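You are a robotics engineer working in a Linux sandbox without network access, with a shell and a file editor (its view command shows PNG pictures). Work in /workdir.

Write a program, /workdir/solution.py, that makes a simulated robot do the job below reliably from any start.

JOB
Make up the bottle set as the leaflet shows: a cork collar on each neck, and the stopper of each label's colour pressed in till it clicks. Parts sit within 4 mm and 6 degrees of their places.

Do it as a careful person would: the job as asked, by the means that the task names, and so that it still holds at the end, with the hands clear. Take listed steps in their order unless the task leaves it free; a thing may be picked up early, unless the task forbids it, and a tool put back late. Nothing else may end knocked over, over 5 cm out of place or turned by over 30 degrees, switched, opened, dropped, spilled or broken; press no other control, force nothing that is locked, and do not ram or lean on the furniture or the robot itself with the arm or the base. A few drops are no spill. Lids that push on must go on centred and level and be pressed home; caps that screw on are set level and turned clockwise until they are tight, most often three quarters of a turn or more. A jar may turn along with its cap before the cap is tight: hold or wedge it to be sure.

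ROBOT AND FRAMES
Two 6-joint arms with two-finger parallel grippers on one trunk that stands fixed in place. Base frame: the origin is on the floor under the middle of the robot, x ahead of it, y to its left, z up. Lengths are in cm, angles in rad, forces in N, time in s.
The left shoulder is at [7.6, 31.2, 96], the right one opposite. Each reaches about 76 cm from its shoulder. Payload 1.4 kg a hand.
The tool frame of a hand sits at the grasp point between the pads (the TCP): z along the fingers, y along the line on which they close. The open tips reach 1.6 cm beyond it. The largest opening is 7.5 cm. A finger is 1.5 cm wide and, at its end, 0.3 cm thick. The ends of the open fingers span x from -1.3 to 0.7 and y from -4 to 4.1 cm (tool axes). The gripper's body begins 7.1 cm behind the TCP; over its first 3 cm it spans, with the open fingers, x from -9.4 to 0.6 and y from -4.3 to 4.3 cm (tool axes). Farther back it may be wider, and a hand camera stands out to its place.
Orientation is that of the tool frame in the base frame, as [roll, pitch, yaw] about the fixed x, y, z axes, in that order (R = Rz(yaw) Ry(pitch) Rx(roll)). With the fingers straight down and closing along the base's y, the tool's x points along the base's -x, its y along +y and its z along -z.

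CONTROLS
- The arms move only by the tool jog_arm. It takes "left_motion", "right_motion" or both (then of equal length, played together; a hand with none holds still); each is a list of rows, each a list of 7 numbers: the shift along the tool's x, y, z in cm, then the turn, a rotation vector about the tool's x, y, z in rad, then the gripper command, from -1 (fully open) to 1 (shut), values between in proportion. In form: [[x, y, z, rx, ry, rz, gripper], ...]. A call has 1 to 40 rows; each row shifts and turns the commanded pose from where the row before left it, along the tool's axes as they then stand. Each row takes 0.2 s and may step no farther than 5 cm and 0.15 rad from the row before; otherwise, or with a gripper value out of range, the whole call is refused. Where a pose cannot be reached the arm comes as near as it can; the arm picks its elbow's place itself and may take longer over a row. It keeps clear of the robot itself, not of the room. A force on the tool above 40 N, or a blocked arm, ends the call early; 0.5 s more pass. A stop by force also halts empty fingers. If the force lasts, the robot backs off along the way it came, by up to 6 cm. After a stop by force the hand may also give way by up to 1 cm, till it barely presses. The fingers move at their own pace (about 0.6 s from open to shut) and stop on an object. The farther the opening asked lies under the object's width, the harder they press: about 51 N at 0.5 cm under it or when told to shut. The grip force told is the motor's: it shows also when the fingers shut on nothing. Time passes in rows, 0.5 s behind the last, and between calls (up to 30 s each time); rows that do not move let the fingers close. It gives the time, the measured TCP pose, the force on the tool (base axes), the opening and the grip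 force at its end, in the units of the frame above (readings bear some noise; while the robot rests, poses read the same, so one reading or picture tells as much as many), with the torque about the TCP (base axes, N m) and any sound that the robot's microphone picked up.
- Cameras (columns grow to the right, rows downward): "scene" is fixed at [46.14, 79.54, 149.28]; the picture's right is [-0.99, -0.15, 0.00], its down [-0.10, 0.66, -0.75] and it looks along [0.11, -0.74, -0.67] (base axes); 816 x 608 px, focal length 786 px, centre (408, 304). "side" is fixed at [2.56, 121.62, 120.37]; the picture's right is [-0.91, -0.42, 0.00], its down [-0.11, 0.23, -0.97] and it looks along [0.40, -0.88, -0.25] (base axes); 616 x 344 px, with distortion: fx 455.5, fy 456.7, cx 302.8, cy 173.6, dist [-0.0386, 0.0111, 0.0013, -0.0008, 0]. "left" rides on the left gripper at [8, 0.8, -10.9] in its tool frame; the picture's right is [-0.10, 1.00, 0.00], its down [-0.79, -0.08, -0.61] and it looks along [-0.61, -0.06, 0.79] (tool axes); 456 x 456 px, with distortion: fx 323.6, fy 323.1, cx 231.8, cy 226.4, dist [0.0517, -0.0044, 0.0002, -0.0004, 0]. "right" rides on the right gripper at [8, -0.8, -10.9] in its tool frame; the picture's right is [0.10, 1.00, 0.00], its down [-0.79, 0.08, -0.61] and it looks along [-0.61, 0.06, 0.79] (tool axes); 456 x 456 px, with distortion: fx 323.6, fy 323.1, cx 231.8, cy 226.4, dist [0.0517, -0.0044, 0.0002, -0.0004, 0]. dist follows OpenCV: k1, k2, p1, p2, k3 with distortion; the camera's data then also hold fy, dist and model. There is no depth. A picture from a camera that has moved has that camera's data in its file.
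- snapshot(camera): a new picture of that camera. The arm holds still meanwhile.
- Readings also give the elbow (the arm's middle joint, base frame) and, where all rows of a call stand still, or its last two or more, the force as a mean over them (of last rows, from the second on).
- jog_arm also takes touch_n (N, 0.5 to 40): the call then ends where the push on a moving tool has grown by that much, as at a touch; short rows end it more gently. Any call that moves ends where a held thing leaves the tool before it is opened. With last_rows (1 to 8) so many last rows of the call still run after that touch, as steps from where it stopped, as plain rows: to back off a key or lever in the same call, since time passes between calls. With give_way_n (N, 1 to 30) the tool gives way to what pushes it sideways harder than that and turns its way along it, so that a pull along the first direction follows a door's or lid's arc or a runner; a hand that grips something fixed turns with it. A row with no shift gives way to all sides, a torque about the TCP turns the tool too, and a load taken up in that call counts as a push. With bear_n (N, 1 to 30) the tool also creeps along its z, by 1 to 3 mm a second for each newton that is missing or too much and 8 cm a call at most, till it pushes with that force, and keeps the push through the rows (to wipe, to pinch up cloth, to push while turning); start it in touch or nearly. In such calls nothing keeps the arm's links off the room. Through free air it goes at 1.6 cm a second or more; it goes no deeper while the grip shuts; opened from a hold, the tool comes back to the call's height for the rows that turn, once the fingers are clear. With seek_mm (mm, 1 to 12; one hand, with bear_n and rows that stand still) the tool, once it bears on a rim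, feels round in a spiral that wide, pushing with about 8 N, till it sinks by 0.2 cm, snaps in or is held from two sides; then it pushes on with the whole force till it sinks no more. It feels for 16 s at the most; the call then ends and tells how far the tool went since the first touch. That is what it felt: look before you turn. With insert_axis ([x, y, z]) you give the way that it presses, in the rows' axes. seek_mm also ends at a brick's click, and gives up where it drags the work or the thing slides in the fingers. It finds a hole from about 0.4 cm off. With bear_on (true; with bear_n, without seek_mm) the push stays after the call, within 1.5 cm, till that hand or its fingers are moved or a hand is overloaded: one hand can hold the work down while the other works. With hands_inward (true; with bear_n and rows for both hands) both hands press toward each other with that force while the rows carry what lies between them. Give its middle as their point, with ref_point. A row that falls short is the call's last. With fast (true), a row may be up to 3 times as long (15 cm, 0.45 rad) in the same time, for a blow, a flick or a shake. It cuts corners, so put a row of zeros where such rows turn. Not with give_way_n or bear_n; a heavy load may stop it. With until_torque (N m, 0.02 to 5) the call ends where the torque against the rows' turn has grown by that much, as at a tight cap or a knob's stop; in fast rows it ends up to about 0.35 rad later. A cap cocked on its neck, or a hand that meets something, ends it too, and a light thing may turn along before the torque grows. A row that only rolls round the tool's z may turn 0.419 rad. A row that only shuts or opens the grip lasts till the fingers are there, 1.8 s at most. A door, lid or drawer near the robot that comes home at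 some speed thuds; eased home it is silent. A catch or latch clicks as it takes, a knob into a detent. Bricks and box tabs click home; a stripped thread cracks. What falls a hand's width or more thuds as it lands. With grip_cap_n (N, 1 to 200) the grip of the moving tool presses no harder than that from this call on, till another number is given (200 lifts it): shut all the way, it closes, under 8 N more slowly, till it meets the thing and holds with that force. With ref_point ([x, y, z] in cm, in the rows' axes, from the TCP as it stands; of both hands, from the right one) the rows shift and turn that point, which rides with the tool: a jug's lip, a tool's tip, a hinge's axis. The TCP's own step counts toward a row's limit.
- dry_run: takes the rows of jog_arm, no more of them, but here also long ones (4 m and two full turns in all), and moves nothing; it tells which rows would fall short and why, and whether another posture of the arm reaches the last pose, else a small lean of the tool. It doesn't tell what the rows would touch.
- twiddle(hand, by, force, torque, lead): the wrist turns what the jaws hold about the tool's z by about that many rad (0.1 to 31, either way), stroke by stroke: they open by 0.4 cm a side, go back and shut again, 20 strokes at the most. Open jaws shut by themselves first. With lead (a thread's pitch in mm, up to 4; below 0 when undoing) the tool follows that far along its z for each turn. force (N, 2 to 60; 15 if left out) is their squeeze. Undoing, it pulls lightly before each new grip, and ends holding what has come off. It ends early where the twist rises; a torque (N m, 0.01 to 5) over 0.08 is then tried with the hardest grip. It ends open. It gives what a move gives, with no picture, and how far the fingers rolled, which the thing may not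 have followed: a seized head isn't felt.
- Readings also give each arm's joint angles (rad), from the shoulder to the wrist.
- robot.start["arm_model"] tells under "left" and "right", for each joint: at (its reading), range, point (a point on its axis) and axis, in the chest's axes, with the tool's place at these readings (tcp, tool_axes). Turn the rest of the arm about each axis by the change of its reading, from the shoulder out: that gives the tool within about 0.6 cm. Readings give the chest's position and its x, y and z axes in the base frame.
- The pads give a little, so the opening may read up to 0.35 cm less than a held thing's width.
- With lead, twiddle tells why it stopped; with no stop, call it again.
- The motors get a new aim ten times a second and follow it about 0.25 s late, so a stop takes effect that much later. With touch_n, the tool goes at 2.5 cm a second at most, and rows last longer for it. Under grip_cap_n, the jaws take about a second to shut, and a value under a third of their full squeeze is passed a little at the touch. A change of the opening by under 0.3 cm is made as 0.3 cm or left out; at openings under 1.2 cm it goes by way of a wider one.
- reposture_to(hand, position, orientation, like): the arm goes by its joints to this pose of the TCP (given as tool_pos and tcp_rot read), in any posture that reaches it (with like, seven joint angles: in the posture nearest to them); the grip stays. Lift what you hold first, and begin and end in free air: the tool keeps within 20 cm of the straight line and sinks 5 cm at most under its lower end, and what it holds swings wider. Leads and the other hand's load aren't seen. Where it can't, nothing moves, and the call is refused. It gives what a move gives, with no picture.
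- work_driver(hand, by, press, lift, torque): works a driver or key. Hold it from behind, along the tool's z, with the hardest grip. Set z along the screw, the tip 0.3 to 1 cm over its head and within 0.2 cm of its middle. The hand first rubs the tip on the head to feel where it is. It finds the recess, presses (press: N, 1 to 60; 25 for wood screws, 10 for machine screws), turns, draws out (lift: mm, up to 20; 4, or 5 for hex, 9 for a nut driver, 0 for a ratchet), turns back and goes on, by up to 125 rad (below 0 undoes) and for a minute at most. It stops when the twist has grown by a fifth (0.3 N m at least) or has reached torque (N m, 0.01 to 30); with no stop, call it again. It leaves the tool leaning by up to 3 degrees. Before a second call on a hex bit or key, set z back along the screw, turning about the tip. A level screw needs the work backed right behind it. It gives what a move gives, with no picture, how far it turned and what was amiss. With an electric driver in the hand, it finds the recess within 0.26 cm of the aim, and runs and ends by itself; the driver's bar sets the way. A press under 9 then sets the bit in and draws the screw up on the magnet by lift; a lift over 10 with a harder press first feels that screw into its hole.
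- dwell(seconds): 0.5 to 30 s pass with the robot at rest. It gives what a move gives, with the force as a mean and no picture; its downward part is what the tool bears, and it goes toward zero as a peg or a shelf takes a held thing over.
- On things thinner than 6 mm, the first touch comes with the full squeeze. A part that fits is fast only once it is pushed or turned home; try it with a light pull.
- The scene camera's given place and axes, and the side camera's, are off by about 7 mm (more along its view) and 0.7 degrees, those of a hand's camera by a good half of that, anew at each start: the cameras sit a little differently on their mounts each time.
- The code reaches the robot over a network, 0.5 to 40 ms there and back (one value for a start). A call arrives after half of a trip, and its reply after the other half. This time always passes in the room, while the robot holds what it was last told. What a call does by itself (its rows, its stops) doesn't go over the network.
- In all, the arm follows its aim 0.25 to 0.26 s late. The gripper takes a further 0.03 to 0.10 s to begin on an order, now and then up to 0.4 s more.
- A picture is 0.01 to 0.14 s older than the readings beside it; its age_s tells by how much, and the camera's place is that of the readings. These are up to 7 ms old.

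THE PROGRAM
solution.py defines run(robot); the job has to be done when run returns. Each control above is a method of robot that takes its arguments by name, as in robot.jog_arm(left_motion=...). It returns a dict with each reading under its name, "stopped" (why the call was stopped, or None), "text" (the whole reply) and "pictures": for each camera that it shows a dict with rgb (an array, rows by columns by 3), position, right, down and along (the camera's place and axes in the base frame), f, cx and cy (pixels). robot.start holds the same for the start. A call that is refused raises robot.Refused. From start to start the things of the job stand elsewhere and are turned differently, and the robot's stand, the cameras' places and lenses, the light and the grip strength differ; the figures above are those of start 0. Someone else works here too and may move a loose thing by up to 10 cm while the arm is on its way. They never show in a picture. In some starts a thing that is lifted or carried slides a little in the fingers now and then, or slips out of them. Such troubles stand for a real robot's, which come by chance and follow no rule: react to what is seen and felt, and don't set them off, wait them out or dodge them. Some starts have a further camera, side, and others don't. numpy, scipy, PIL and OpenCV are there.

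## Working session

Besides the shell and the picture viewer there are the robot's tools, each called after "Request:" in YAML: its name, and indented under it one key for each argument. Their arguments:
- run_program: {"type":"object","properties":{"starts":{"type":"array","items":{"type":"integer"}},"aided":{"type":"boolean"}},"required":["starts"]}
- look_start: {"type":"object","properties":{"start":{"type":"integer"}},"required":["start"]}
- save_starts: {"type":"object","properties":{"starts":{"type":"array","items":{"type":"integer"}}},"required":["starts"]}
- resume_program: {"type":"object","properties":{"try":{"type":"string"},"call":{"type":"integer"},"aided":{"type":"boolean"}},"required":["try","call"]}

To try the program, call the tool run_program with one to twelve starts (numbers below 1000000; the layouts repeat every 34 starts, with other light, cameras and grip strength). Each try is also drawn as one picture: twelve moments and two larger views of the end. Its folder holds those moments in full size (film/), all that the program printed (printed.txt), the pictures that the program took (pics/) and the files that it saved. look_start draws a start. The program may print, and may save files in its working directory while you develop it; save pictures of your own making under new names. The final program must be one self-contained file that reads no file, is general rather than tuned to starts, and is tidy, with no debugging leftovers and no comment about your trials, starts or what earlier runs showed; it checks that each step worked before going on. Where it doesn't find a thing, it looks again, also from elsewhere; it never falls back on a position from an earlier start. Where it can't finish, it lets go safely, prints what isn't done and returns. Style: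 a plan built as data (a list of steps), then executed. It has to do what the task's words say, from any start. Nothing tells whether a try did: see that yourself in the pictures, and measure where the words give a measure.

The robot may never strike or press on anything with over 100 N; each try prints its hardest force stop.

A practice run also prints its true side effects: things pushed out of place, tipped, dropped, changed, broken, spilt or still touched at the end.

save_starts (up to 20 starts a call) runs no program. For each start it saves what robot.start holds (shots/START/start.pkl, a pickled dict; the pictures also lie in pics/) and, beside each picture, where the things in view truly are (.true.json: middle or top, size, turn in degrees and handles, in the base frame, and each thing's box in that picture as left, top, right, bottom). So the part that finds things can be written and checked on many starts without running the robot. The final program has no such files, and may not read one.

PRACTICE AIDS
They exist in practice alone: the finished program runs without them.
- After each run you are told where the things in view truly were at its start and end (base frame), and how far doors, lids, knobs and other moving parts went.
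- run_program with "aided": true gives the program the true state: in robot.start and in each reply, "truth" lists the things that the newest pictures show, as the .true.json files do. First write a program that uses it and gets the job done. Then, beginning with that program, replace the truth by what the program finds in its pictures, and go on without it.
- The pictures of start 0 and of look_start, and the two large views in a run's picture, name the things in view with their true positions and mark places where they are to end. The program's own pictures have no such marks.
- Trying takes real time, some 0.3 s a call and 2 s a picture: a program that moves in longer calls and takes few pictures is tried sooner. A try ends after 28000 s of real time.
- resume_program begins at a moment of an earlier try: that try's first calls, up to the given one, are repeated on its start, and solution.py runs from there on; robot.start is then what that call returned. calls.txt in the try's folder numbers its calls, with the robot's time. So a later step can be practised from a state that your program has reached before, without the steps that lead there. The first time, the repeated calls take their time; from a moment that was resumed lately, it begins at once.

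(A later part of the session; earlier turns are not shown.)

```bash
cd /workdir; cat tmp/vis0.py; cat tmp/cal4.py; cat tmp/tile.py; cat tmp/lay.py
```

```text
import sys;sys.path.insert(0,'/workdir/tmp')
from kin import *
import cv2
from scipy.ndimage import map_coordinates
def rv(v): return Rot.from_rotvec(v).as_matrix()
class View:
    def __init__(s,pic):
        s.pic=pic;s.rgb=pic['rgb'];s.h,s.w=s.rgb.shape[:2]
        R=np.c_[pic['right'],pic['down'],pic['along']];u,_,vt=np.linalg.svd(R);s.R0=s.R=u@vt;s.t0=s.t=np.array(pic['position'],float)
        s.f=np.array([pic['f'],pic.get('fy',pic['f'])]);s.c=np.array([pic['cx'],pic['cy']])-.5;s.k=np.array(pic.get('dist',np.zeros(5)),float)
        s.tone=cv2.GaussianBlur(np.log(s.rgb.astype(np.float32)+25),(0,0),.6)
    def pix(s,C):
        x=C[...,:2]/np.maximum(C[...,2:],.5);r2=np.minimum((x*x).sum(-1,keepdims=True),2)
        return x*(1+s.k[0]*r2+s.k[1]*r2*r2)*s.f+s.c
    def proj(s,P): return s.pix((P-s.t)@s.R)
    def jac(s,P):
        C=(P-s.t)@s.R;J=np.stack([(s.pix(C+d*1e-3)-s.pix(C))/1e-3 for d in np.eye(3)],-1)
        return J@s.R.T
G=dict(
 bottle=dict(rings=dict(foot=(2.06,.28),lo=(2.1,3.0),hi=(2.1,6.6),top=(1.23,11.2)),walls=dict(low=(2.08,.5,2.8),label=(2.1,3.2,6.4),up=(2.06,6.8,7.4),neck=(1.22,8.4,11)),solids=[(2.05,0,0,7.8),(1.15,0,7.8,11.15)]),
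 collar=dict(rings=dict(foot=(2.02,.07),top=(2.01,1.23),bore=(1.34,1.25)),walls=dict(w=(2.04,.2,1.1)),solids=[(2.0,1.35,0,1.23)]),
 stopper=dict(rings=dict(foot=(.87,.12),cap=(1.48,1.9),top=(1.48,3.38)),walls=dict(plug=(.91,.3,1.8),w=(1.53,2.15,3.15)),solids=[(.85,0,0,2),(1.48,0,2,3.33)]))
B=dict(stand=dict(size=(31,7.6,3),holes=(-11.4,-3.8,3.8,11.4),r=2.15),holder=dict(size=(24.4,4.8,2.4),holes=(-9.3,-3.1,3.1,9.3),r=1.0))
class Thing:
    def __init__(s,kind,p,R,name=''): s.kind,s.p,s.R,s.name=kind,np.array(p,float),R,name
    def contour(s,eye):
        e=(eye-s.p)@s.R;P=[];T=[];K=[];D=[]
        def ring(r,z,key,cx=0,n=36):
            a=np.arange(n)*2*np.pi/n;d=np.c_[np.cos(a),np.sin(a),0*a]
            P.append(d*r+[cx,0,z]);T.append(np.c_[-d[:,1],d[:,0],0*a]);K.extend([key]*n);D.append(d)
        if s.kind in G:
            g=G[s.kind]
            for k,(r,z) in g['rings'].items(): ring(r,z,k)
            for k,(r,z0,z1) in g['walls'].items():
                z=np.linspace(z0,z1,max(3,int((z1-z0)/.3)))
                for sg in(1,-1):
                    a=np.arctan2(e[1],e[0])+sg*np.arccos(min(1,r/np.hypot(e[0],e[1])));d=np.array([np.cos(a),np.sin(a),0])
                    P.append(d*r+np.outer(z,[0,0,1]));T.append(np.tile([0,0,1.],(len(z),1)));K.extend([k]*len(z));D.append(np.tile(d,(len(z),1)))
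        else:
            b=B[s.kind];L,W,H=b['size']
            for i,x in enumerate(b['holes']): ring(b['r'],H,'hole%d'%i,x)
            for sg in(1,-1):
                for z,k in((H,'top'),(0,'bot')):
                    x=np.linspace(-L/2+.5,L/2-.5,40);P.append(np.c_[x,0*x+sg*W/2,0*x+z]);T.append(np.tile([1.,0,0],(40,1)));K.extend([k+'long']*40);D.append(np.tile([0,sg,0],(40,1)))
                    y=np.linspace(-W/2+.4,W/2-.4,10);P.append(np.c_[0*y+sg*L/2,y,0*y+z]);T.append(np.tile([0,1.,0],(10,1)));K.extend([k+'end']*10);D.append(np.tile([sg,0,0],(10,1)))
        return np.vstack(P)@s.R.T+s.p,np.vstack(T)@s.R.T,np.array([s.kind+':'+k for k in K]),np.vstack(D)@s.R.T
    def hides(s,P,eye,grow=0):
        o=(P-s.p)@s.R;d=(eye-P)@s.R;d=d/np.linalg.norm(d,axis=1,keepdims=True)+1e-9
        def slab(i,a,b): t0,t1=(a-grow-o[:,i])/d[:,i],(b+grow-o[:,i])/d[:,i];return np.minimum(t0,t1),np.maximum(t0,t1)
        def cyl(r):
            a=(d[:,:2]**2).sum(1);b=(o[:,:2]*d[:,:2]).sum(1)/a;h=np.sqrt(np.maximum(b*b-((o[:,:2]**2).sum(1)-r*r)/a,0));return -b-h,-b+h
        out=np.zeros(len(P),bool)
        if s.kind in G:
            for r,ri,z0,z1 in G[s.kind]['solids']:
                a,b=slab(2,z0,z1);c,e=cyl(r+grow);lo=np.maximum(np.maximum(a,c),0);hi=np.minimum(b,e);n=hi-lo
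                if ri: c,e=cyl(ri-grow);n=n-np.maximum(np.minimum(hi,e)-np.maximum(lo,c),0)
                out|=n>.15
        else:
            L,W,H=B[s.kind]['size'];S=[slab(0,-L/2,L/2),slab(1,-W/2,W/2),slab(2,0,H)]
            out=np.min([x[1] for x in S],0)-np.maximum(np.max([x[0] for x in S],0),0)>.15
        return out
def things(T):
    out=[]
    for t in T:
        n=t['name'];k='stand' if 'stand' in n else 'holder' if 'holder' in n else 'bottle' if 'l bottle' in n else 'collar' if 'collar' in n else 'stopper' if 'l stopper' in n else None
        if k and not t['tilt']: out.append(Thing(k,t['centre'][:2]+[74],rz(np.radians(t['yaw']+(90 if k=='holder' else 0))),n))
    return out
def handmask(view,h,w):
    s=SIDE[h];Rm=np.array([[-.10*s,1,0],[-.79,-.08*s,-.61],[-.61,-.06*s,.79]]).T;tm=np.array([8,.8*s,-10.9])
    m=np.zeros((view.h,view.w),np.uint8)
    for sg in(1,-1):
        V=np.array([[x,sg*(w/2+y),z] for x,y,z in[(.7,0,1.6),(-.8,0,1.6),(.7,.4,1.6),(.7,0,-7.1),(.7,3,-6.5),(-9,0,-7),(-9,3,-7)]])
        cv2.fillConvexPoly(m,cv2.convexHull(view.pix((V-tm)@Rm).astype(np.int32)),1)
    m[325:]=1
    return cv2.dilate(m,np.ones((25,25),np.uint8))
def model(view,TH,mask=None):
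    out=[]
    for i,t in enumerate(TH):
        if ((t.p-view.t)@view.R)[2]<0 and t.kind in G: continue
        P,T,K,D=t.contour(view.t);uv=view.proj(P)
        k=(((P-view.t)@view.R)[:,2]>3)&(uv>8).all(1)&(uv<[view.w-8,view.h-8]).all(1)
        if mask is not None: k[k]=mask[uv[k,1].astype(int),uv[k,0].astype(int)]==0
        for o in TH:
            if k.any(): k[k]=~o.hides(P[k],view.t,0 if o is t else .2)
        if k.any(): out.append((P[k],T[k],K[k],D[k],np.full(k.sum(),i)))
    return [np.concatenate(x) for x in zip(*out)] if out else None
def measure(view,P,T,rad):
    uv=view.proj(P);J=view.jac(P);t=np.einsum('nij,nj->ni',J,T);t/=np.linalg.norm(t,axis=1,keepdims=True);n=np.c_[-t[:,1],t[:,0]]
    s=np.arange(-rad-1,rad+1.01,.5)
    prof=sum(cv2.remap(view.tone,(uv[:,None]+n[:,None]*s[:,None]+o*t[:,None]).astype(np.float32),None,cv2.INTER_CUBIC) for o in(-1,0,1))/3
    g=np.linalg.norm(prof[:,2:]-prof[:,:-2],axis=2);s=s[1:-1]
    pk=(g[:,1:-1]>=g[:,2:])&(g[:,1:-1]>g[:,:-2]);sc=pk*g[:,1:-1]*np.exp(-.5*(s[1:-1]/(rad*.6))**2)
    i=sc.argmax(1)+1;r=np.arange(len(P));a,b,c=g[r,i-1],g[r,i],g[r,i+1]
    off=s[i]+.25*(a-c)/np.minimum(a-2*b+c,-1e-6)
    st=b*(sc.max(1)>0)
    return uv,n,np.where(st>0,off,0),st,np.einsum('ni,nij->nj',n,J)
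def fitpose(view,TH,mask,rads=(8,6,4,3,2,2)):
    for rad in rads:
        M=model(view,TH,mask)
        if M is None: return None
        P,T,K,D,I=M;uv,n,off,st,Jp=measure(view,P,T,rad)
        A=np.c_[-Jp,-np.cross(P-view.t,Jp)];w0=np.clip(st/.15,0,1)**2;x=np.zeros(6)
        for it in range(8):
            w=w0/(1+((off-A@x)/(rad/4))**2)
            x=np.linalg.solve(A.T@(A*w[:,None])+np.diag([.3]*3+[100]*3),A.T@(w*off))
        view.t=view.t+x[:3];view.R=rv(x[3:])@view.R
    return dict(P=P,K=K,D=D,I=I,uv=uv,n=n,off=off-A@x,off0=off,w=w,A=A,Jp=Jp,st=st)
def boxinit(view,TH,truth):
    from scipy.optimize import least_squares
    C=[];U=[]
    for t in truth:
        if 'box' in t and('trial' in t['name'] or 'collar' in t['name']):
            b=np.array(t['box']);th=things([t])
            if th: C.append(np.vstack([th[0].p+[r*np.cos(a),r*np.sin(a),z] for r,ri,z0,z1 in G[th[0].kind]['solids'] for z in(z0,z1) for a in np.arange(0,6.28,.3)]));U.append(b)
    def f(x):
        view.t=view.t0+x[:3];view.R=rv(x[3:])@view.R0;r=[x[:3]/.7,x[3:]/.06]
        for c,b in zip(C,U):
            uv=view.proj(c);r.append((np.r_[uv.min(0),uv.max(0)]-b+.5)/2*((b>2)&(b<[view.w-2,view.h-2]*2)))
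        return np.concatenate(r)
    f(least_squares(f,np.zeros(6),loss='soft_l1').x);return len(C)
def draw(view,F,sc=2):
    im=cv2.resize(view.rgb,None,fx=sc,fy=sc,interpolation=cv2.INTER_CUBIC)
    for u,w in zip(F['uv'],F['w']): cv2.circle(im,tuple(((u+.5)*sc-.5).round().astype(int)),1,(0,255,0) if w>.3 else (255,0,0),-1)
    return im[...,::-1]
def edgemaps(view,tol=2):
    gx=cv2.Sobel(view.tone,cv2.CV_32F,1,0)/8;gy=cv2.Sobel(view.tone,cv2.CV_32F,0,1)/8
    xx,xy,yy=[cv2.GaussianBlur((a*b).sum(2),(0,0),.8) for a,b in((gx,gx),(gx,gy),(gy,gy))]
    E=[np.sqrt(np.maximum(xx*np.cos(a)**2+2*xy*np.cos(a)*np.sin(a)+yy*np.sin(a)**2,0)) for a in np.arange(8)*np.pi/8]
    out=[]
    for k in range(8):
        e=np.maximum(E[k]-1.5*E[(k+4)%8],0);e=e/(e+.06)
        out.append(cv2.GaussianBlur(cv2.dilate(e,np.ones((3,3),np.uint8)),(0,0),tol*.6)-cv2.blur(e,(21,21)))
    return np.array(out)
def coarse(view,TH,mask,cov,top=5):
    M=model(view,TH,mask)
    if M is None: return []
    P,T=M[:2];k=np.random.default_rng(0).permutation(len(P))[:350];P,T=P[k],T[k]
    uv=view.proj(P);J=view.jac(P);t=np.einsum('nij,nj->ni',J,T);o=np.round((np.arctan2(t[:,1],t[:,0])+np.pi/2)/np.pi*8).astype(int)%8
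    A=np.concatenate([-J,-np.cross((P-view.t)[:,None],J)],2);L=np.linalg.cholesky(cov)
    u,s,vt=np.linalg.svd((A@L).reshape(-1,6)/np.sqrt(len(P)),full_matrices=False)
    ax=[np.arange(-int(2.7*x/3),int(2.7*x/3)+1)*3/x for x in s[:3]]
    Z=np.stack(np.meshgrid(*ax),-1).reshape(-1,3);Z=Z[(Z*Z).sum(1)<2.8**2];X=Z@vt[:3]@L.T
    U=(uv+(X@A.reshape(-1,6).T).reshape(len(X),-1,2)).round().astype(int).clip(0,view.w-1)
    E=edgemaps(view)*(mask==0)
    sc=E[o,U[...,1],U[...,0]].mean(1)-.002*(Z*Z).sum(1);out=[]
    for _ in range(top):
        i=sc.argmax();out.append(X[i]);sc[np.linalg.norm((Z-Z[i])*s[:3],axis=1)<7]=-9
    return out
from vis0 import *
from scipy.optimize import least_squares
O=[F for F in pickle.load(open('cal1.pkl','rb')) if F['q']>.45]
def chain(h,q,E):
    s=SIDE[h];R=np.eye(3);p=np.array([6,30*s,92.]);fr=[]
    for j,(ax,ang,off) in enumerate((([0,0,-s],q[0],[2,0,4]),([0,1,0],q[1],[0,0,26.4]),([0,1,0],q[2]-np.pi/2,[24.5,0,6]),([0,1,0],q[3],[7.4,0,0]),([0,0,s],q[4]-np.pi/2,[3.5,0,0]),([-s,0,0],q[5],[13.13,0,-4.4]))):
        p=p+R@E[j,:3];R=R@rv(E[j,3:]);fr.append((p,R@ax));R=R@rv(np.array(ax)*ang);p=p+R@off
    p=p+R@E[6,:3];R=R@rv(E[6,3:])
    return p,R@ry(np.pi/2),fr
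Z=np.zeros((7,6))
def grav(h,q):
    p,R,fr=chain(h,q,Z)
    ms=[((fr[1][0]+fr[2][0])/2,1.4,2),((fr[2][0]+fr[3][0])/2,1.0,3),(fr[4][0],.45,4),(fr[5][0],.4,5),(p+R@[-4,0,-9],.7,6)]
    return np.array([sum(np.cross(c-fr[j][0],[0,0,-9.81*m/100])@fr[j][1] for c,m,l in ms if l>j) for j in range(6)])
for F in O:
    F['g']=grav(F['h'],F['qm']);H=F['A'].T@(F['A']*F['w'][:,None])/1.
    C=np.linalg.inv(H+1e-2*np.eye(6))+np.diag([.03]*3+[.0015]*3)**2
    F['W']=np.linalg.cholesky(np.linalg.inv(C)).T
    p,R=fk(F['h'],F['qm']);F['mR']=R.T@F['R0'];F['mt']=R.T@(F['t0']-p)
def fit(fs,sig,verbose=False):
    idx=np.nonzero(sig)[0]
    def pred(x,F):
        X=np.zeros(len(sig));X[idx]=x*sig[idx];E=X[:42].reshape(7,6)
        q=F['qm']+X[42:48]+X[48:54]*F['g']+X[54:60]*np.tanh((F['qc']-F['qm'])/.004)+X[60:66]*np.sin(F['qm'])+X[66:72]*np.cos(F['qm'])
        p,R,_=chain(F['h'],q,E);t=p+R@F['mt'];Rc=R@F['mR']
        return np.r_[F['t']-t,Rot.from_matrix(F['R']@Rc.T).as_rotvec()]
    f=lambda x:np.concatenate([F['W']@pred(x,F) for F in fs]);x=np.zeros(len(idx))
    for it in range(8):
        r=f(x)
        if it in(0,1,3): J=np.stack([(f(x+d*1e-4)-r)/1e-4 for d in np.eye(len(x))],1)
        n2=(r.reshape(-1,6)**2).sum(1);w=np.repeat(1/(1+n2/30) if it>1 else 1+0*n2,6);H=J.T@(J*w[:,None])+np.eye(len(x))
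        x-=np.linalg.solve(H,J.T@(w*r)+x)
    X=np.zeros(len(sig));X[idx]=x*sig[idx]
    return 15*np.log1p(n2/30).sum()+.5*x@x+.5*np.linalg.slogdet(H)[1],X,np.array([pred(x,F) for F in fs])
def mk(bt=0,br=0,lt=0,lr=0,mt=.3,mr=.007,o=.03,g=0,b=0,sc=0):
    E=np.zeros((7,6));E[0]=[bt]*3+[br]*3;E[1:6]=[lt]*3+[lr]*3;E[6]=[mt]*3+[mr]*3
    return np.r_[E.ravel(),[o]*6,np.array([0,.3,.5,2,2,4])*g,[b]*6,[sc]*12]
if __name__=='__main__':
  groups=[[F for F in O if F['run']==r and F['h']==h] for r in('006_start0','006_start1','006_start3','006_start4','006_start6','006_start12','006_start22') for h in SIDE]
  for name,sig in dict(off=mk(),base=mk(bt=.5,br=.02),baset=mk(bt=.5),baser=mk(br=.02),baseg=mk(bt=.5,br=.02,g=.01),basegb=mk(bt=.5,br=.02,g=.01,b=.003),lt=mk(bt=.5,br=.02,g=.01,lt=.2),lr=mk(bt=.5,br=.02,g=.01,lr=.01),full=mk(bt=.5,br=.02,g=.01,lt=.2,lr=.01,mr=.02),sc=mk(bt=.5,br=.02,g=.01,sc=.01)).items():
    out=[fit(fs,sig) for fs in groups]
    print(name,round(sum(o[0] for o in out)),np.round([o[0] for o in out]),np.median(np.abs(np.vstack([o[2] for o in out])),0)*[10,10,10,57,57,57],flush=True)
    if name=='baseg':
        for o in out: print('   base',o[1][:3].round(2),(o[1][3:6]*1e3).round(),'mount',o[1][36:39].round(2),(o[1][39:42]*1e3).round(),'off',(o[1][42:48]*1e3).round(),'g',(o[1][49:54]*1e3).round(),'b',(o[1][54:60]*1e3).round())
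import sys,cv2,numpy as np,os
out=sys.argv[1];n=int(sys.argv[2]);sc=float(sys.argv[3])
ims=[]
for f in sys.argv[4:]:
    im=cv2.imread(f); im=cv2.resize(im,None,fx=sc,fy=sc,interpolation=cv2.INTER_CUBIC if sc>1 else cv2.INTER_AREA)
    cv2.putText(im,os.path.basename(f)[:-4],(3,14),0,.5,(0,255,255),1);ims.append(im)
h=max(i.shape[0] for i in ims);w=max(i.shape[1] for i in ims)
ims=[np.pad(i,((0,h-i.shape[0]),(0,w-i.shape[1]),(0,0))) for i in ims]
while len(ims)%n: ims.append(ims[0]*0)
cv2.imwrite(out,np.vstack([np.hstack(ims[k:k+n]) for k in range(0,len(ims),n)]))
import pickle,numpy as np,cv2
allt=pickle.load(open('tmp/allt.pkl','rb'))
W,H=400,270
M=np.full((H*7,W*5,3),255,np.uint8)
col={'green':(0,150,0),'brown':(120,60,20),'blue':(0,0,255),'clear':(0,200,200),'red':(255,0,0),'black':(0,0,0),'white':(170,170,170),'yellow':(230,200,0),'cork':(230,140,60)}
for i in range(35):
    ox,oy=(i%5)*W,(i//5)*H
    f=lambda p:(int(ox+(62-p[1])*3.2),int(oy+(86-p[0])*3.2))
    cv2.rectangle(M,(ox,oy),(ox+W,oy+H),(0,0,0));cv2.putText(M,str(i),(ox+5,oy+20),0,.7,(0,0,0),2)
    for y in (30,-30): cv2.circle(M,f((6,y)),4,(255,0,255),-1)
    for t in allt[i]:
        c=np.array(t['centre'][:2])
        if t['name'] in('bottle stand','stopper holder','leaflet'):
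            a=np.radians(t['yaw']);u=np.array([np.cos(a),np.sin(a)]);v=np.array([-u[1],u[0]])
            cv2.polylines(M,[np.array([f(c+t['size'][0]/2*u*p+t['size'][1]/2*v*q) for p,q in[(1,1),(1,-1),(-1,-1),(-1,1)]])],True,(80,40,0),2 if 'stand' in t['name'] else 1)
            if 'stand' in t['name']:cv2.line(M,f(c-3.8*v-4*u),f(c-3.8*v+4*u),(255,200,0),4)
        else:
            cv2.circle(M,f(c),int(t['size'][0]*1.6),col[t['name'].split()[0]],-1 if 'stopper' in t['name'] else 2)
cv2.imwrite('tmp/lay.png',M[...,::-1])
for i in (12,22):
    for t in allt[i]: print(i,t)
```

View /workdir/start0/pics/000_scene.png

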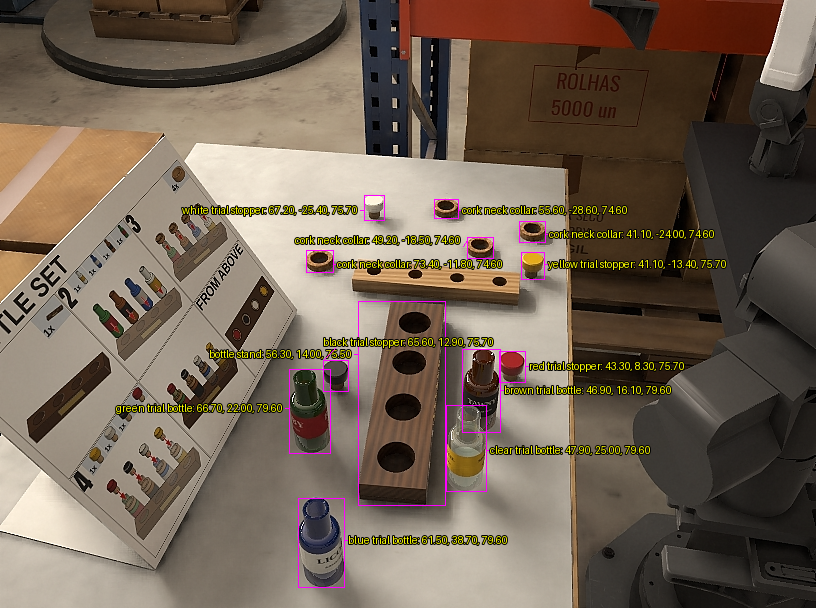

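View /workdir/tmp/lay.png

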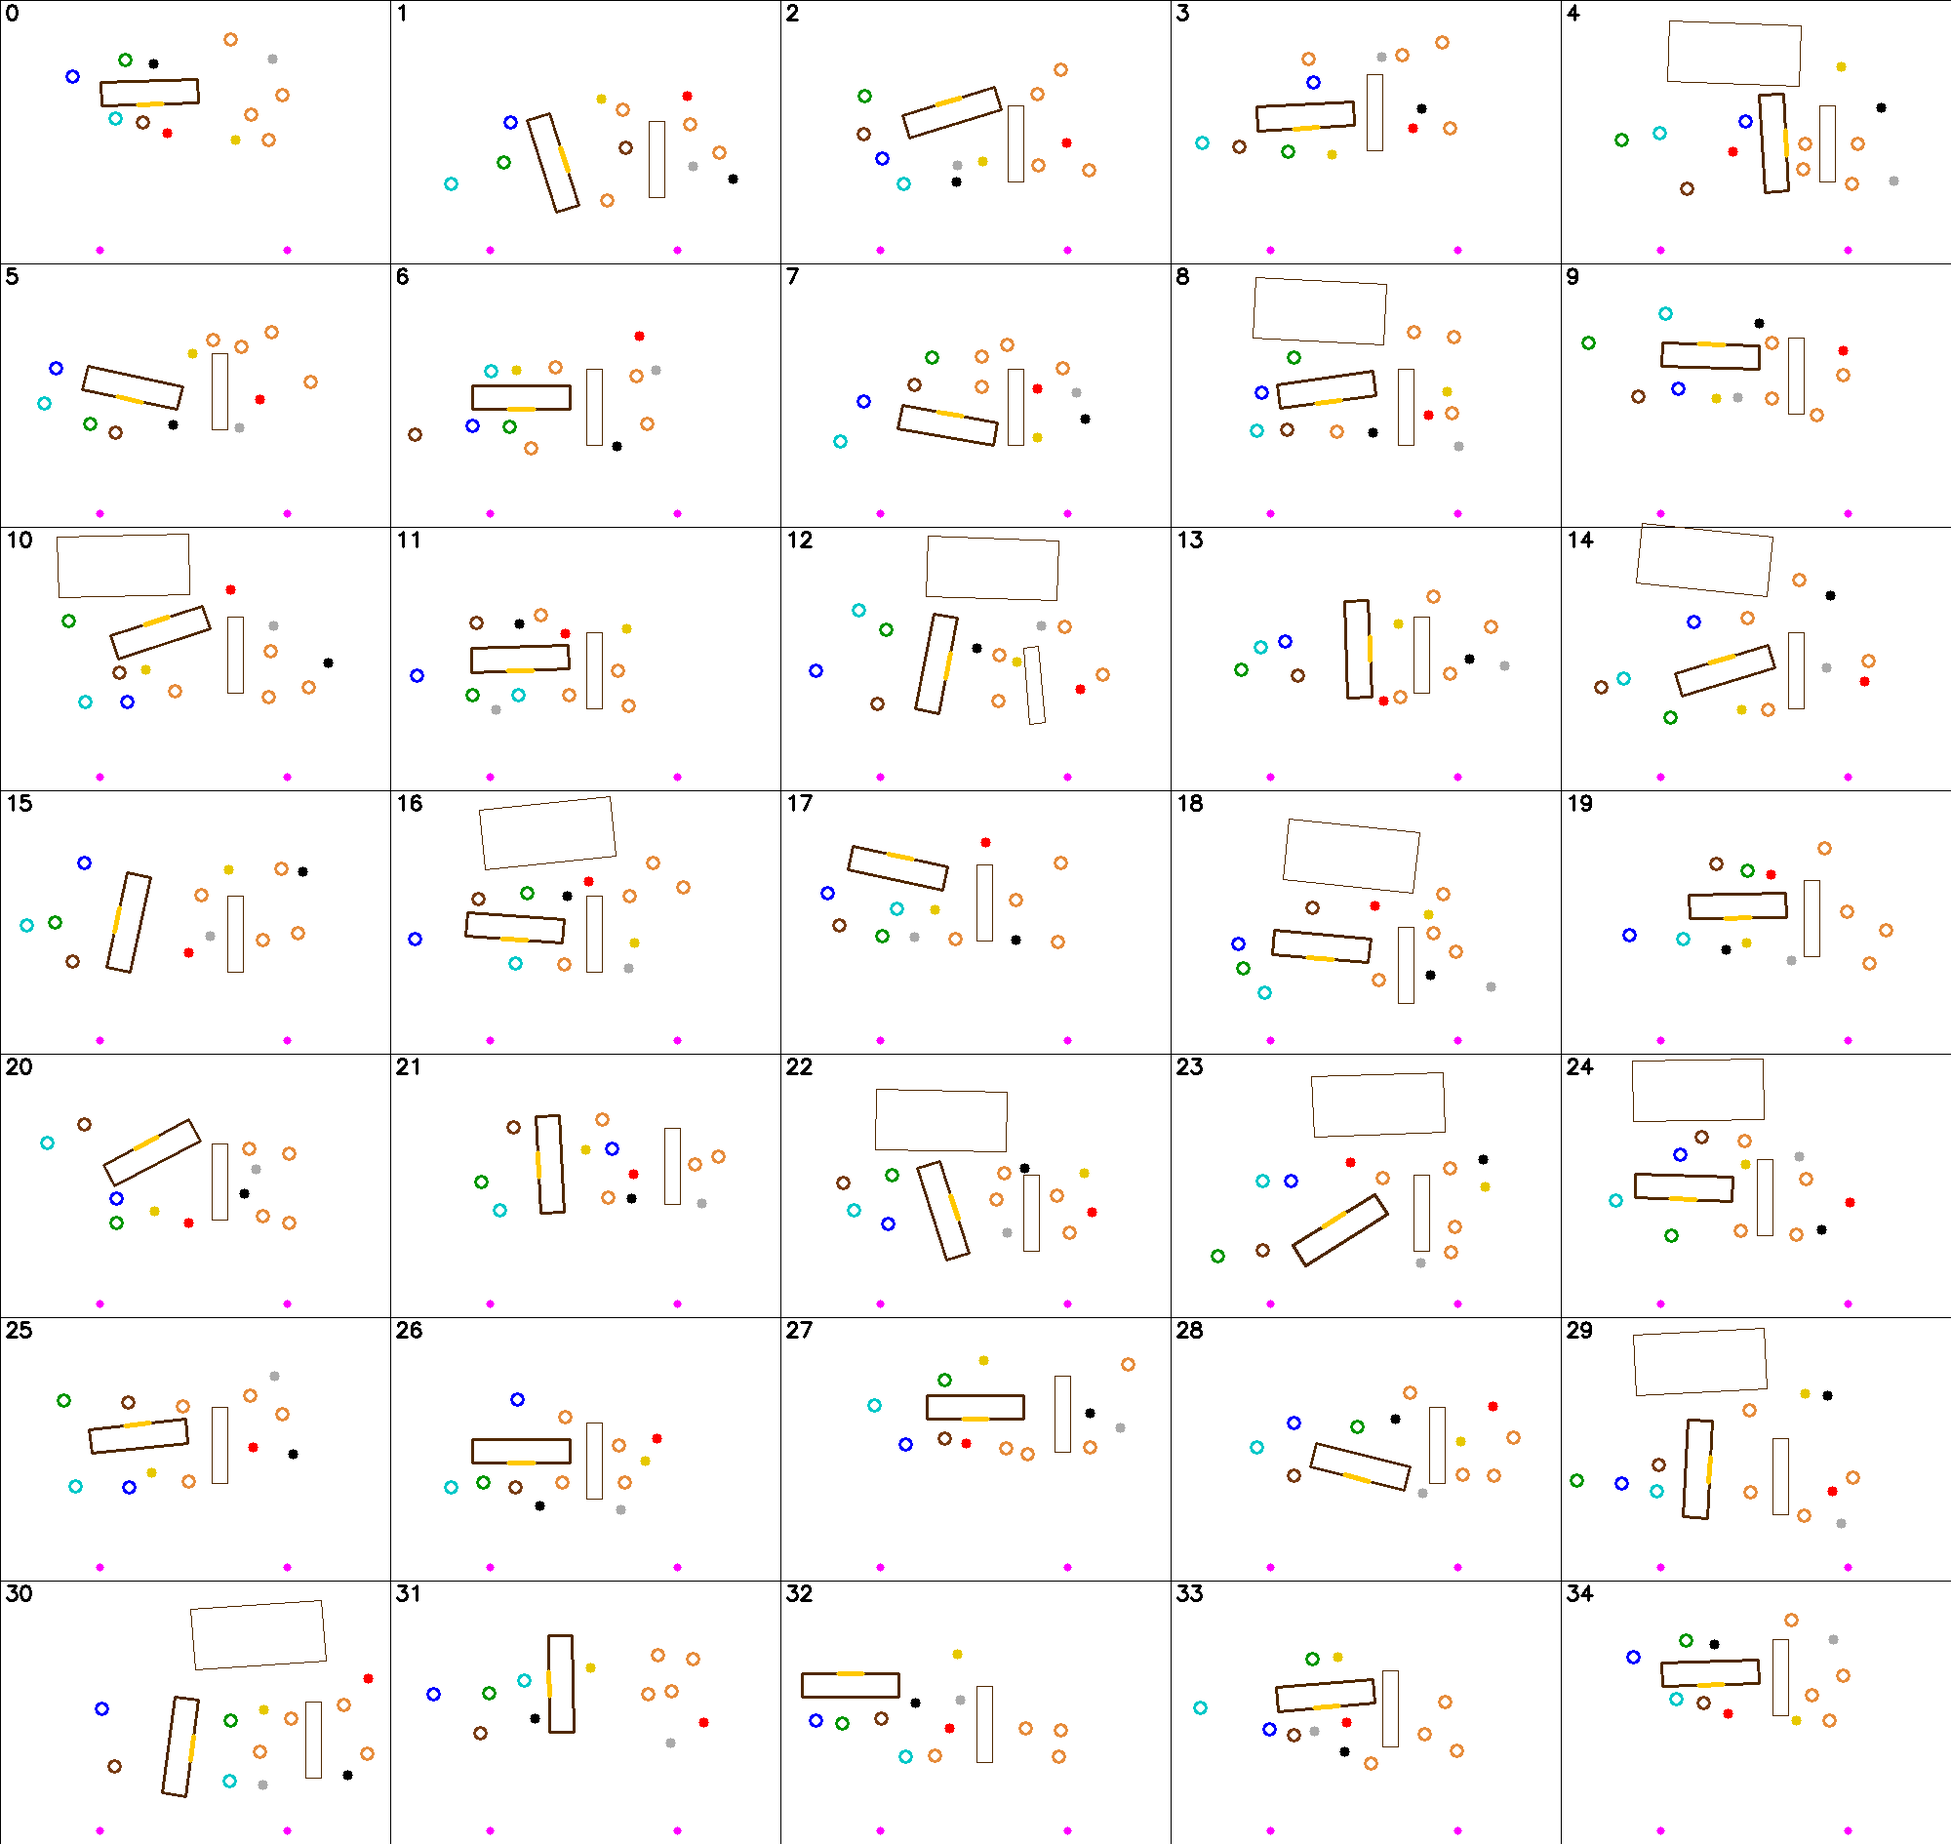

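```bash
cd /workdir; cat solution.py | sed -n '/^def save/,$p'; cat tmp/cal5.py; ls runs; ls runs/006_start1 runs/006_start1/pics; python3 -c "
import pickle
a=pickle.load(open('tmp/allt.pkl','rb'))
for t in a[1]: print(t)"; cat tmp/cal1.py
```

```text
def save(): pickle.dump(LOG,open('log.pkl','wb'))
def run(robot):
    L=Arm(robot,'left');Rr=Arm(robot,'right')
    th=robot.start['truth']
    if isinstance(th,dict): print(th.keys())
    T={}
    def add(x):
        if isinstance(x,dict) and 'centre' in x: T[(x['name'],tuple(x['centre']))]=x
        elif isinstance(x,dict): [add(v) for v in x.values()]
        elif isinstance(x,list): [add(v) for v in x]
    add(th);T=list(T.values())
    rng=np.random.default_rng(int(abs(L.p[0])*1000))
    def polar(A,r,a,z): a=np.radians(a)*SIDE[A.h];return [6+r*np.cos(a),30*SIDE[A.h]+r*np.sin(a),z]
    for A in (L,Rr): A.to(polar(A,17,40,104),0,10)
    L.snap('scene')
    bottles=np.array([t['centre'][:2] for t in T if 'l bottle' in t['name']])
    st=[t for t in T if 'stand' in t['name']][0];a=np.radians(st['yaw'])
    holes=np.array(st['centre'][:2])+np.outer([-10.5,-3.5,3.5,10.5],[np.cos(a),np.sin(a)])
    for A in (L,Rr):
        for r,a,z,t in ((22,15,106,20),(22,-35,106,20),(20,-45,103,0),(20,10,103,0)):
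            A.to(polar(A,r,a,z),0,t);A.snap()
        tg=[np.r_[h,77] for h in holes]*2+[np.array(t['centre']) for t in T if 'trial' in t['name'] or 'collar' in t['name']]
        n=0
        for k in range(400):
            c=tg[rng.integers(len(tg))];base=np.array([6,30*SIDE[A.h]])
            d=c[:2]-base;psi=rng.uniform(-50,50);t=rng.uniform(-10,40)
            R=tool(np.arctan2(d[1],d[0])+np.radians(psi),np.radians(t))
            p=c+R@[rng.uniform(3,8),0,-rng.uniform(5,9)]+[0,0,2]
            if np.linalg.norm(bottles-p[:2],axis=1).min()<17 or np.linalg.norm(bottles-(p+R@[9,0,-12])[:2],axis=1).min()<8: p[2]=max(p[2],90.5)
            p[2]=max(p[2],82)
            if p[0]>st['centre'][0]+3 and p[1]>-25 or p[0]>62: continue
            q=ik(A.h,p,R);up=np.r_[p[:2],max(p[2],93)];q2=ik(A.h,up,R)
            if not(ok(q) and ok(q2)): continue
            A.toq(q2);A.line(p,hold=3);A.snap()
            if n<2:
                for sgn in (1,-1):
                    A.toq(q+sgn*np.array([.06,-.02,.02,.08,.08,.08]),1);A.toq(q,3);A.snap()
            A.line(up);n+=1
            if n>=8: break
        A.to(polar(A,17,40,104),0,10)
    LOG.append(dict(kind='truth',T=T))
    save()
from cal4 import *
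groups=[[F for F in O if F['run']==r and F['h']==h] for r in('006_start0','006_start1','006_start3','006_start4','006_start6','006_start12','006_start22') for h in SIDE]
def fit2(fs,mu,sig,feat):
    def pred(X,F):
        E=np.zeros((7,6));E[0]=X[:6];E[6]=X[6:12];ft=feat(F)
        q=F['qm']+(X[12:].reshape(-1,6)*ft).sum(0)
        p,R,_=chain(F['h'],q,E);t=p+R@F['mt'];Rc=R@F['mR']
        return np.r_[F['t']-t,Rot.from_matrix(F['R']@Rc.T).as_rotvec()]
    f=lambda x:np.concatenate([F['W']@pred(mu+x*sig,F) for F in fs]);x=np.zeros(len(mu))
    for it in range(6):
        r=f(x)
        if it in(0,2): J=np.stack([(f(x+d*1e-4)-r)/1e-4 for d in np.eye(len(x))],1)
        n2=(r.reshape(-1,6)**2).sum(1);w=np.repeat(1/(1+n2/30) if it>1 else 1+0*n2,6);H=J.T@(J*w[:,None])+np.eye(len(x))
        x-=np.linalg.solve(H,J.T@(w*r)+x)
    return 15*np.log1p(n2/30).sum()+.5*x@x+.5*np.linalg.slogdet(H)[1],mu+x*sig,np.diag(np.linalg.inv(H))*sig**2,np.array([pred(mu+x*sig,F) for F in fs])
band=np.array([6,16,14,20,13,12])*1e-3
feats=dict(clip=(lambda F:np.array([np.ones(6),F['g'],np.clip((F['qc']-F['qm'])/band,-1.5,1.5)]),[[.003]*6]),
 tanh=(lambda F:np.array([np.ones(6),F['g'],np.tanh((F['qc']-F['qm'])/.004)]),[[.003]*6]),
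 gsign=(lambda F:np.array([np.ones(6),F['g'],np.clip((F['qc']-F['qm'])/band,-1.5,1.5),np.tanh(F['g']/.05)]),[[.003]*6,[.003]*6]))
for name,(feat,ex) in feats.items():
    sig=np.r_[1.2,.4,.3,.005,.01,.005,.3,.3,.3,.005,.005,.005,[.01,.01,.01,.05,.03,.05],[.001,.002,.004,.01,.01,.01],np.ravel(ex)];mu=0*sig
    for it in range(5):
        out=[fit2(fs,mu,sig,feat) for fs in groups];X=np.array([o[1] for o in out]);V=np.array([o[2] for o in out])
        w=np.maximum(1-V/sig**2,.2).mean(0);mu=mu+(X.mean(0)-mu)/w**.5;sig=np.sqrt(X.var(0)+V.mean(0))
    print(name,round(sum(o[0] for o in out)),np.median(np.abs(np.vstack([o[3] for o in out])),0)*[10,10,10,57,57,57])
    k=np.r_[1,1,1,[1e3]*3,1,1,1,[1e3]*(len(mu)-9)]
    print((mu*k).reshape(-1,6).round(2));print((sig*k).reshape(-1,6).round(2))
print(np.array([F['g'] for F in O]).mean(0),np.array([F['g'] for F in O]).std(0))
003_start0
004_start1
004_start2
005_start0
006_start0
006_start1
006_start12
006_start22
006_start3
006_start4
006_start6
006_start9
runs/006_start1:
calls.txt
film
film.png
log.pkl
pics
printed.txt
solution.py

runs/006_start1/pics:
000_left.json
000_left.png
000_right.json
000_right.png
000_scene.json
000_scene.png
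000_side.json
000_side.png
004_scene.json
004_scene.png
006_left.json
006_left.png
009_left.json
009_left.png
010_left.json
010_left.png
011_left.json
011_left.png
014_left.json
014_left.png
018_left.json
018_left.png
021_left.json
021_left.png
026_left.json
026_left.png
030_left.json
030_left.png
033_left.json
033_left.png
039_left.json
039_left.png
044_left.json
044_left.png
049_left.json
049_left.png
054_left.json
054_left.png
059_left.json
059_left.png
064_left.json
064_left.png
069_right.json
069_right.png
072_right.json
072_right.png
073_right.json
073_right.png
074_right.json
074_right.png
078_right.json
078_right.png
081_right.json
081_right.png
084_right.json
084_right.png
089_right.json
089_right.png
093_right.json
093_right.png
096_right.json
096_right.png
101_right.json
101_right.png
106_right.json
106_right.png
111_right.json
111_right.png
116_right.json
116_right.png
121_right.json
121_right.png
126_right.json
126_right.png
{'name': 'bottle stand', 'centre': [33.8, 9.8, 75.5], 'size': [31.0, 7.6, 3.0], 'yaw': 18.0, 'tilt': 0, 'foot_top_z': [74.0, 77.0], 'box': [0, 155, 70, 254]}
{'name': 'green trial bottle', 'centre': [33.9, 25.6, 79.6], 'size': [4.2, 4.2, 11.2], 'yaw': 107.0, 'tilt': 0, 'foot_top_z': [74.0, 85.2], 'box': [19, 97, 106, 194]}
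{'name': 'cork neck collar', 'centre': [21.9, -7.6, 74.6], 'size': [4.1, 4.1, 1.3], 'yaw': -136.0, 'tilt': 0, 'foot_top_z': [74.0, 75.3]}
{'name': 'brown trial bottle', 'centre': [38.6, -13.6, 79.6], 'size': [4.2, 4.2, 11.2], 'yaw': 17.0, 'tilt': 0, 'foot_top_z': [74.0, 85.2]}
{'name': 'cork neck collar', 'centre': [50.9, -12.5, 74.6], 'size': [4.1, 4.1, 1.3], 'yaw': 45.0, 'tilt': 0, 'foot_top_z': [74.0, 75.3]}
{'name': 'blue trial bottle', 'centre': [46.7, 23.5, 79.6], 'size': [4.2, 4.2, 11.2], 'yaw': 109.0, 'tilt': 0, 'foot_top_z': [74.0, 85.2], 'box': [70, 202, 125, 275]}
{'name': 'cork neck collar', 'centre': [37.1, -43.6, 74.6], 'size': [4.1, 4.1, 1.3], 'yaw': 96.0, 'tilt': 0, 'foot_top_z': [74.0, 75.3]}
{'name': 'clear trial bottle', 'centre': [27.2, 42.6, 79.6], 'size': [4.2, 4.2, 11.2], 'yaw': 18.0, 'tilt': 0, 'foot_top_z': [74.0, 85.2], 'box': [220, -5, 281, 88]}
{'name': 'cork neck collar', 'centre': [46.1, -34.2, 74.6], 'size': [4.1, 4.1, 1.3], 'yaw': 34.0, 'tilt': 0, 'foot_top_z': [74.0, 75.3]}
{'name': 'red trial stopper', 'centre': [55.2, -33.1, 75.7], 'size': [3.2, 3.2, 3.4], 'yaw': 61.0, 'tilt': 0, 'foot_top_z': [74.0, 77.4]}
{'name': 'black trial stopper', 'centre': [28.7, -47.9, 75.7], 'size': [3.2, 3.2, 3.4], 'yaw': 172.0, 'tilt': 0, 'foot_top_z': [74.0, 77.4]}
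{'name': 'white trial stopper', 'centre': [32.7, -34.9, 75.7], 'size': [3.2, 3.2, 3.4], 'yaw': 121.0, 'tilt': 0, 'foot_top_z': [74.0, 77.4]}
{'name': 'yellow trial stopper', 'centre': [54.2, -5.6, 75.7], 'size': [3.2, 3.2, 3.4], 'yaw': -49.0, 'tilt': 0, 'foot_top_z': [74.0, 77.4]}
{'name': 'stopper holder', 'centre': [35.0, -23.5, 75.2], 'size': [4.8, 24.4, 2.4], 'yaw': -90.0, 'tilt': 0, 'foot_top_z': [74.0, 76.4]}
from vis0 import *
import glob,json
out=[];ims=[]
for d in ['005_start0']+['006_start%d'%i for i in(0,1,3,4,6,12,22)]:
    L=pickle.load(open(f'/workdir/runs/{d}/log.pkl','rb'));allt=pickle.load(open('/workdir/tmp/allt.pkl','rb'))
    TH=things(allt[int(d.split('start')[1])])
    for k,e in enumerate(L):
        if e['kind']!='pic' or e['cam'] not in SIDE: continue
        v=View(e['pic']);mask=handmask(v,e['h'],7.5);best=None
        for x in coarse(v,TH,mask,np.diag([.5]*3+[.045]*3)**2,4):
            v.t=v.t0+x[:3];v.R=rv(x[3:])@v.R0
            F=fitpose(v,TH,mask,(8,6,4,3,2,2))
            if F is None: continue
            F.update(run=d,k=k,h=e['h'],qm=e['qm'],qc=e['qc'],R=v.R,t=v.t,R0=v.R0,t0=v.t0,q=F['w'].sum()/(len(F['w'])+30))
            if best is None or F['q']>best['q']: best=F
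        if best is None: continue
        out.append(best)
        if len(out)%23==0: ims.append(draw(v,best,1.4))
pickle.dump(out,open('/workdir/tmp/cal1.pkl','wb'))
cv2.imwrite('/workdir/tmp/a.png',np.vstack([np.hstack(ims[:3]),np.hstack(ims[3:6])]))
print(np.round([F['q'] for F in out],1))
```

```bash
cd /workdir; python3 tmp/tile.py tmp/a.png 3 1.2 runs/006_start1/pics/{006_left,009_left,021_left,039_left,072_right,096_right}.png; ls runs/003_start0/pics runs/004_start1; sed -n '/^def run/,$p' runs/004_start1/solution.py; python3 -c "
import pickle
L=pickle.load(open('runs/006_start1/log.pkl','rb'))
print(L[5]['r']['text']);print(L[5]['r'].keys())"
```

```text
runs/003_start0/pics:
000_left.json
000_left.png
000_right.json
000_right.png
000_scene.json
000_scene.png
000_side.json
000_side.png
003_left.json
003_left.png
064_left.json
064_left.png
066_left.json
066_left.png
068_left.json
068_left.png
071_left.json
071_left.png
073_left.json
073_left.png
075_left.json
075_left.png
077_left.json
077_left.png
080_left.json
080_left.png
082_left.json
082_left.png
084_left.json
084_left.png
085_scene.json
085_scene.png

runs/004_start1:
calls.txt
film
film.png
log.pkl
pics
printed.txt
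solution.py
def run(robot):
    L=Arm(robot,'left');Rr=Arm(robot,'right')
    for A,P,th in ((L,[45,25,97],20),(Rr,[55,-20,95],35)):
        A.to(P,0,th)
        q0=A.q.copy()
        for j in range(6):
            amp=[.016,.016,.02,.05,.05,.05][j]
            for k in [1,2,3,4,3,2,1,0,-1,-2,-3,-4,-2,0]:
                q=q0.copy();q[j]+=amp*k/4;A.toq(q,1);LOG[-1]['j']=j
            LOG.append(dict(kind='dwell',h=A.h,r=robot.dwell(seconds=2)))
    save()
t: 13.6
left_tool_pos: [23.47, 17.49, 105.59]
left_tcp_rot: [-3.133, 0.328, 2.529]
left_contact_force: [-2.0, 2.5, -2.7]
left_mean force: [-1.76, 2.6, -4.09]
left_torque: [0.03, 0.06, 0.0]
left_gripper_width: 7.5
left_grasp_force: 0.1
left_joint angles: [0.616, -0.3, 0.0, 1.766, 1.349, 1.564, 0.003]
left_elbow: [1.31, 33.39, 121.2]
right_tool_pos: [19.52, -41.21, 104.17]
right_tcp_rot: [-3.141, 0.187, 2.438]
right_contact_force: [2.1, 0.2, 2.0]
right_mean force: [2.66, -0.52, 2.76]
right_torque: [-0.07, -0.03, -0.04]
right_gripper_width: 7.5
right_grasp_force: 0.1
right_joint angles: [-0.695, -0.333, 0.0, 1.836, 1.45, 1.571, 0.009]
right_elbow: [0.91, -25.79, 121.0]
left joints allow a turn about the tool's z of: [2.269, -2.269]
chest position: [-0.01, -0.01, 96.0]
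chest axes: [[1.0, 0.0, 0.0], [0.0, 1.0, 0.0], [0.0, 0.0, 1.0]]
dict_keys(['stopped', 'text', 't', 'left_tool_pos', 'left_tcp_rot', 'left_contact_force', 'left_mean force', 'left_torque', 'left_gripper_width', 'left_grasp_force', 'left_joint angles', 'left_elbow', 'right_tool_pos', 'right_tcp_rot', 'right_contact_force', 'right_mean force', 'right_torque', 'right_gripper_width', 'right_grasp_force', 'right_joint angles', 'right_elbow', "left joints allow a turn about the tool's z of", 'chest position', 'chest axes', 'truth', 'pictures'])
```

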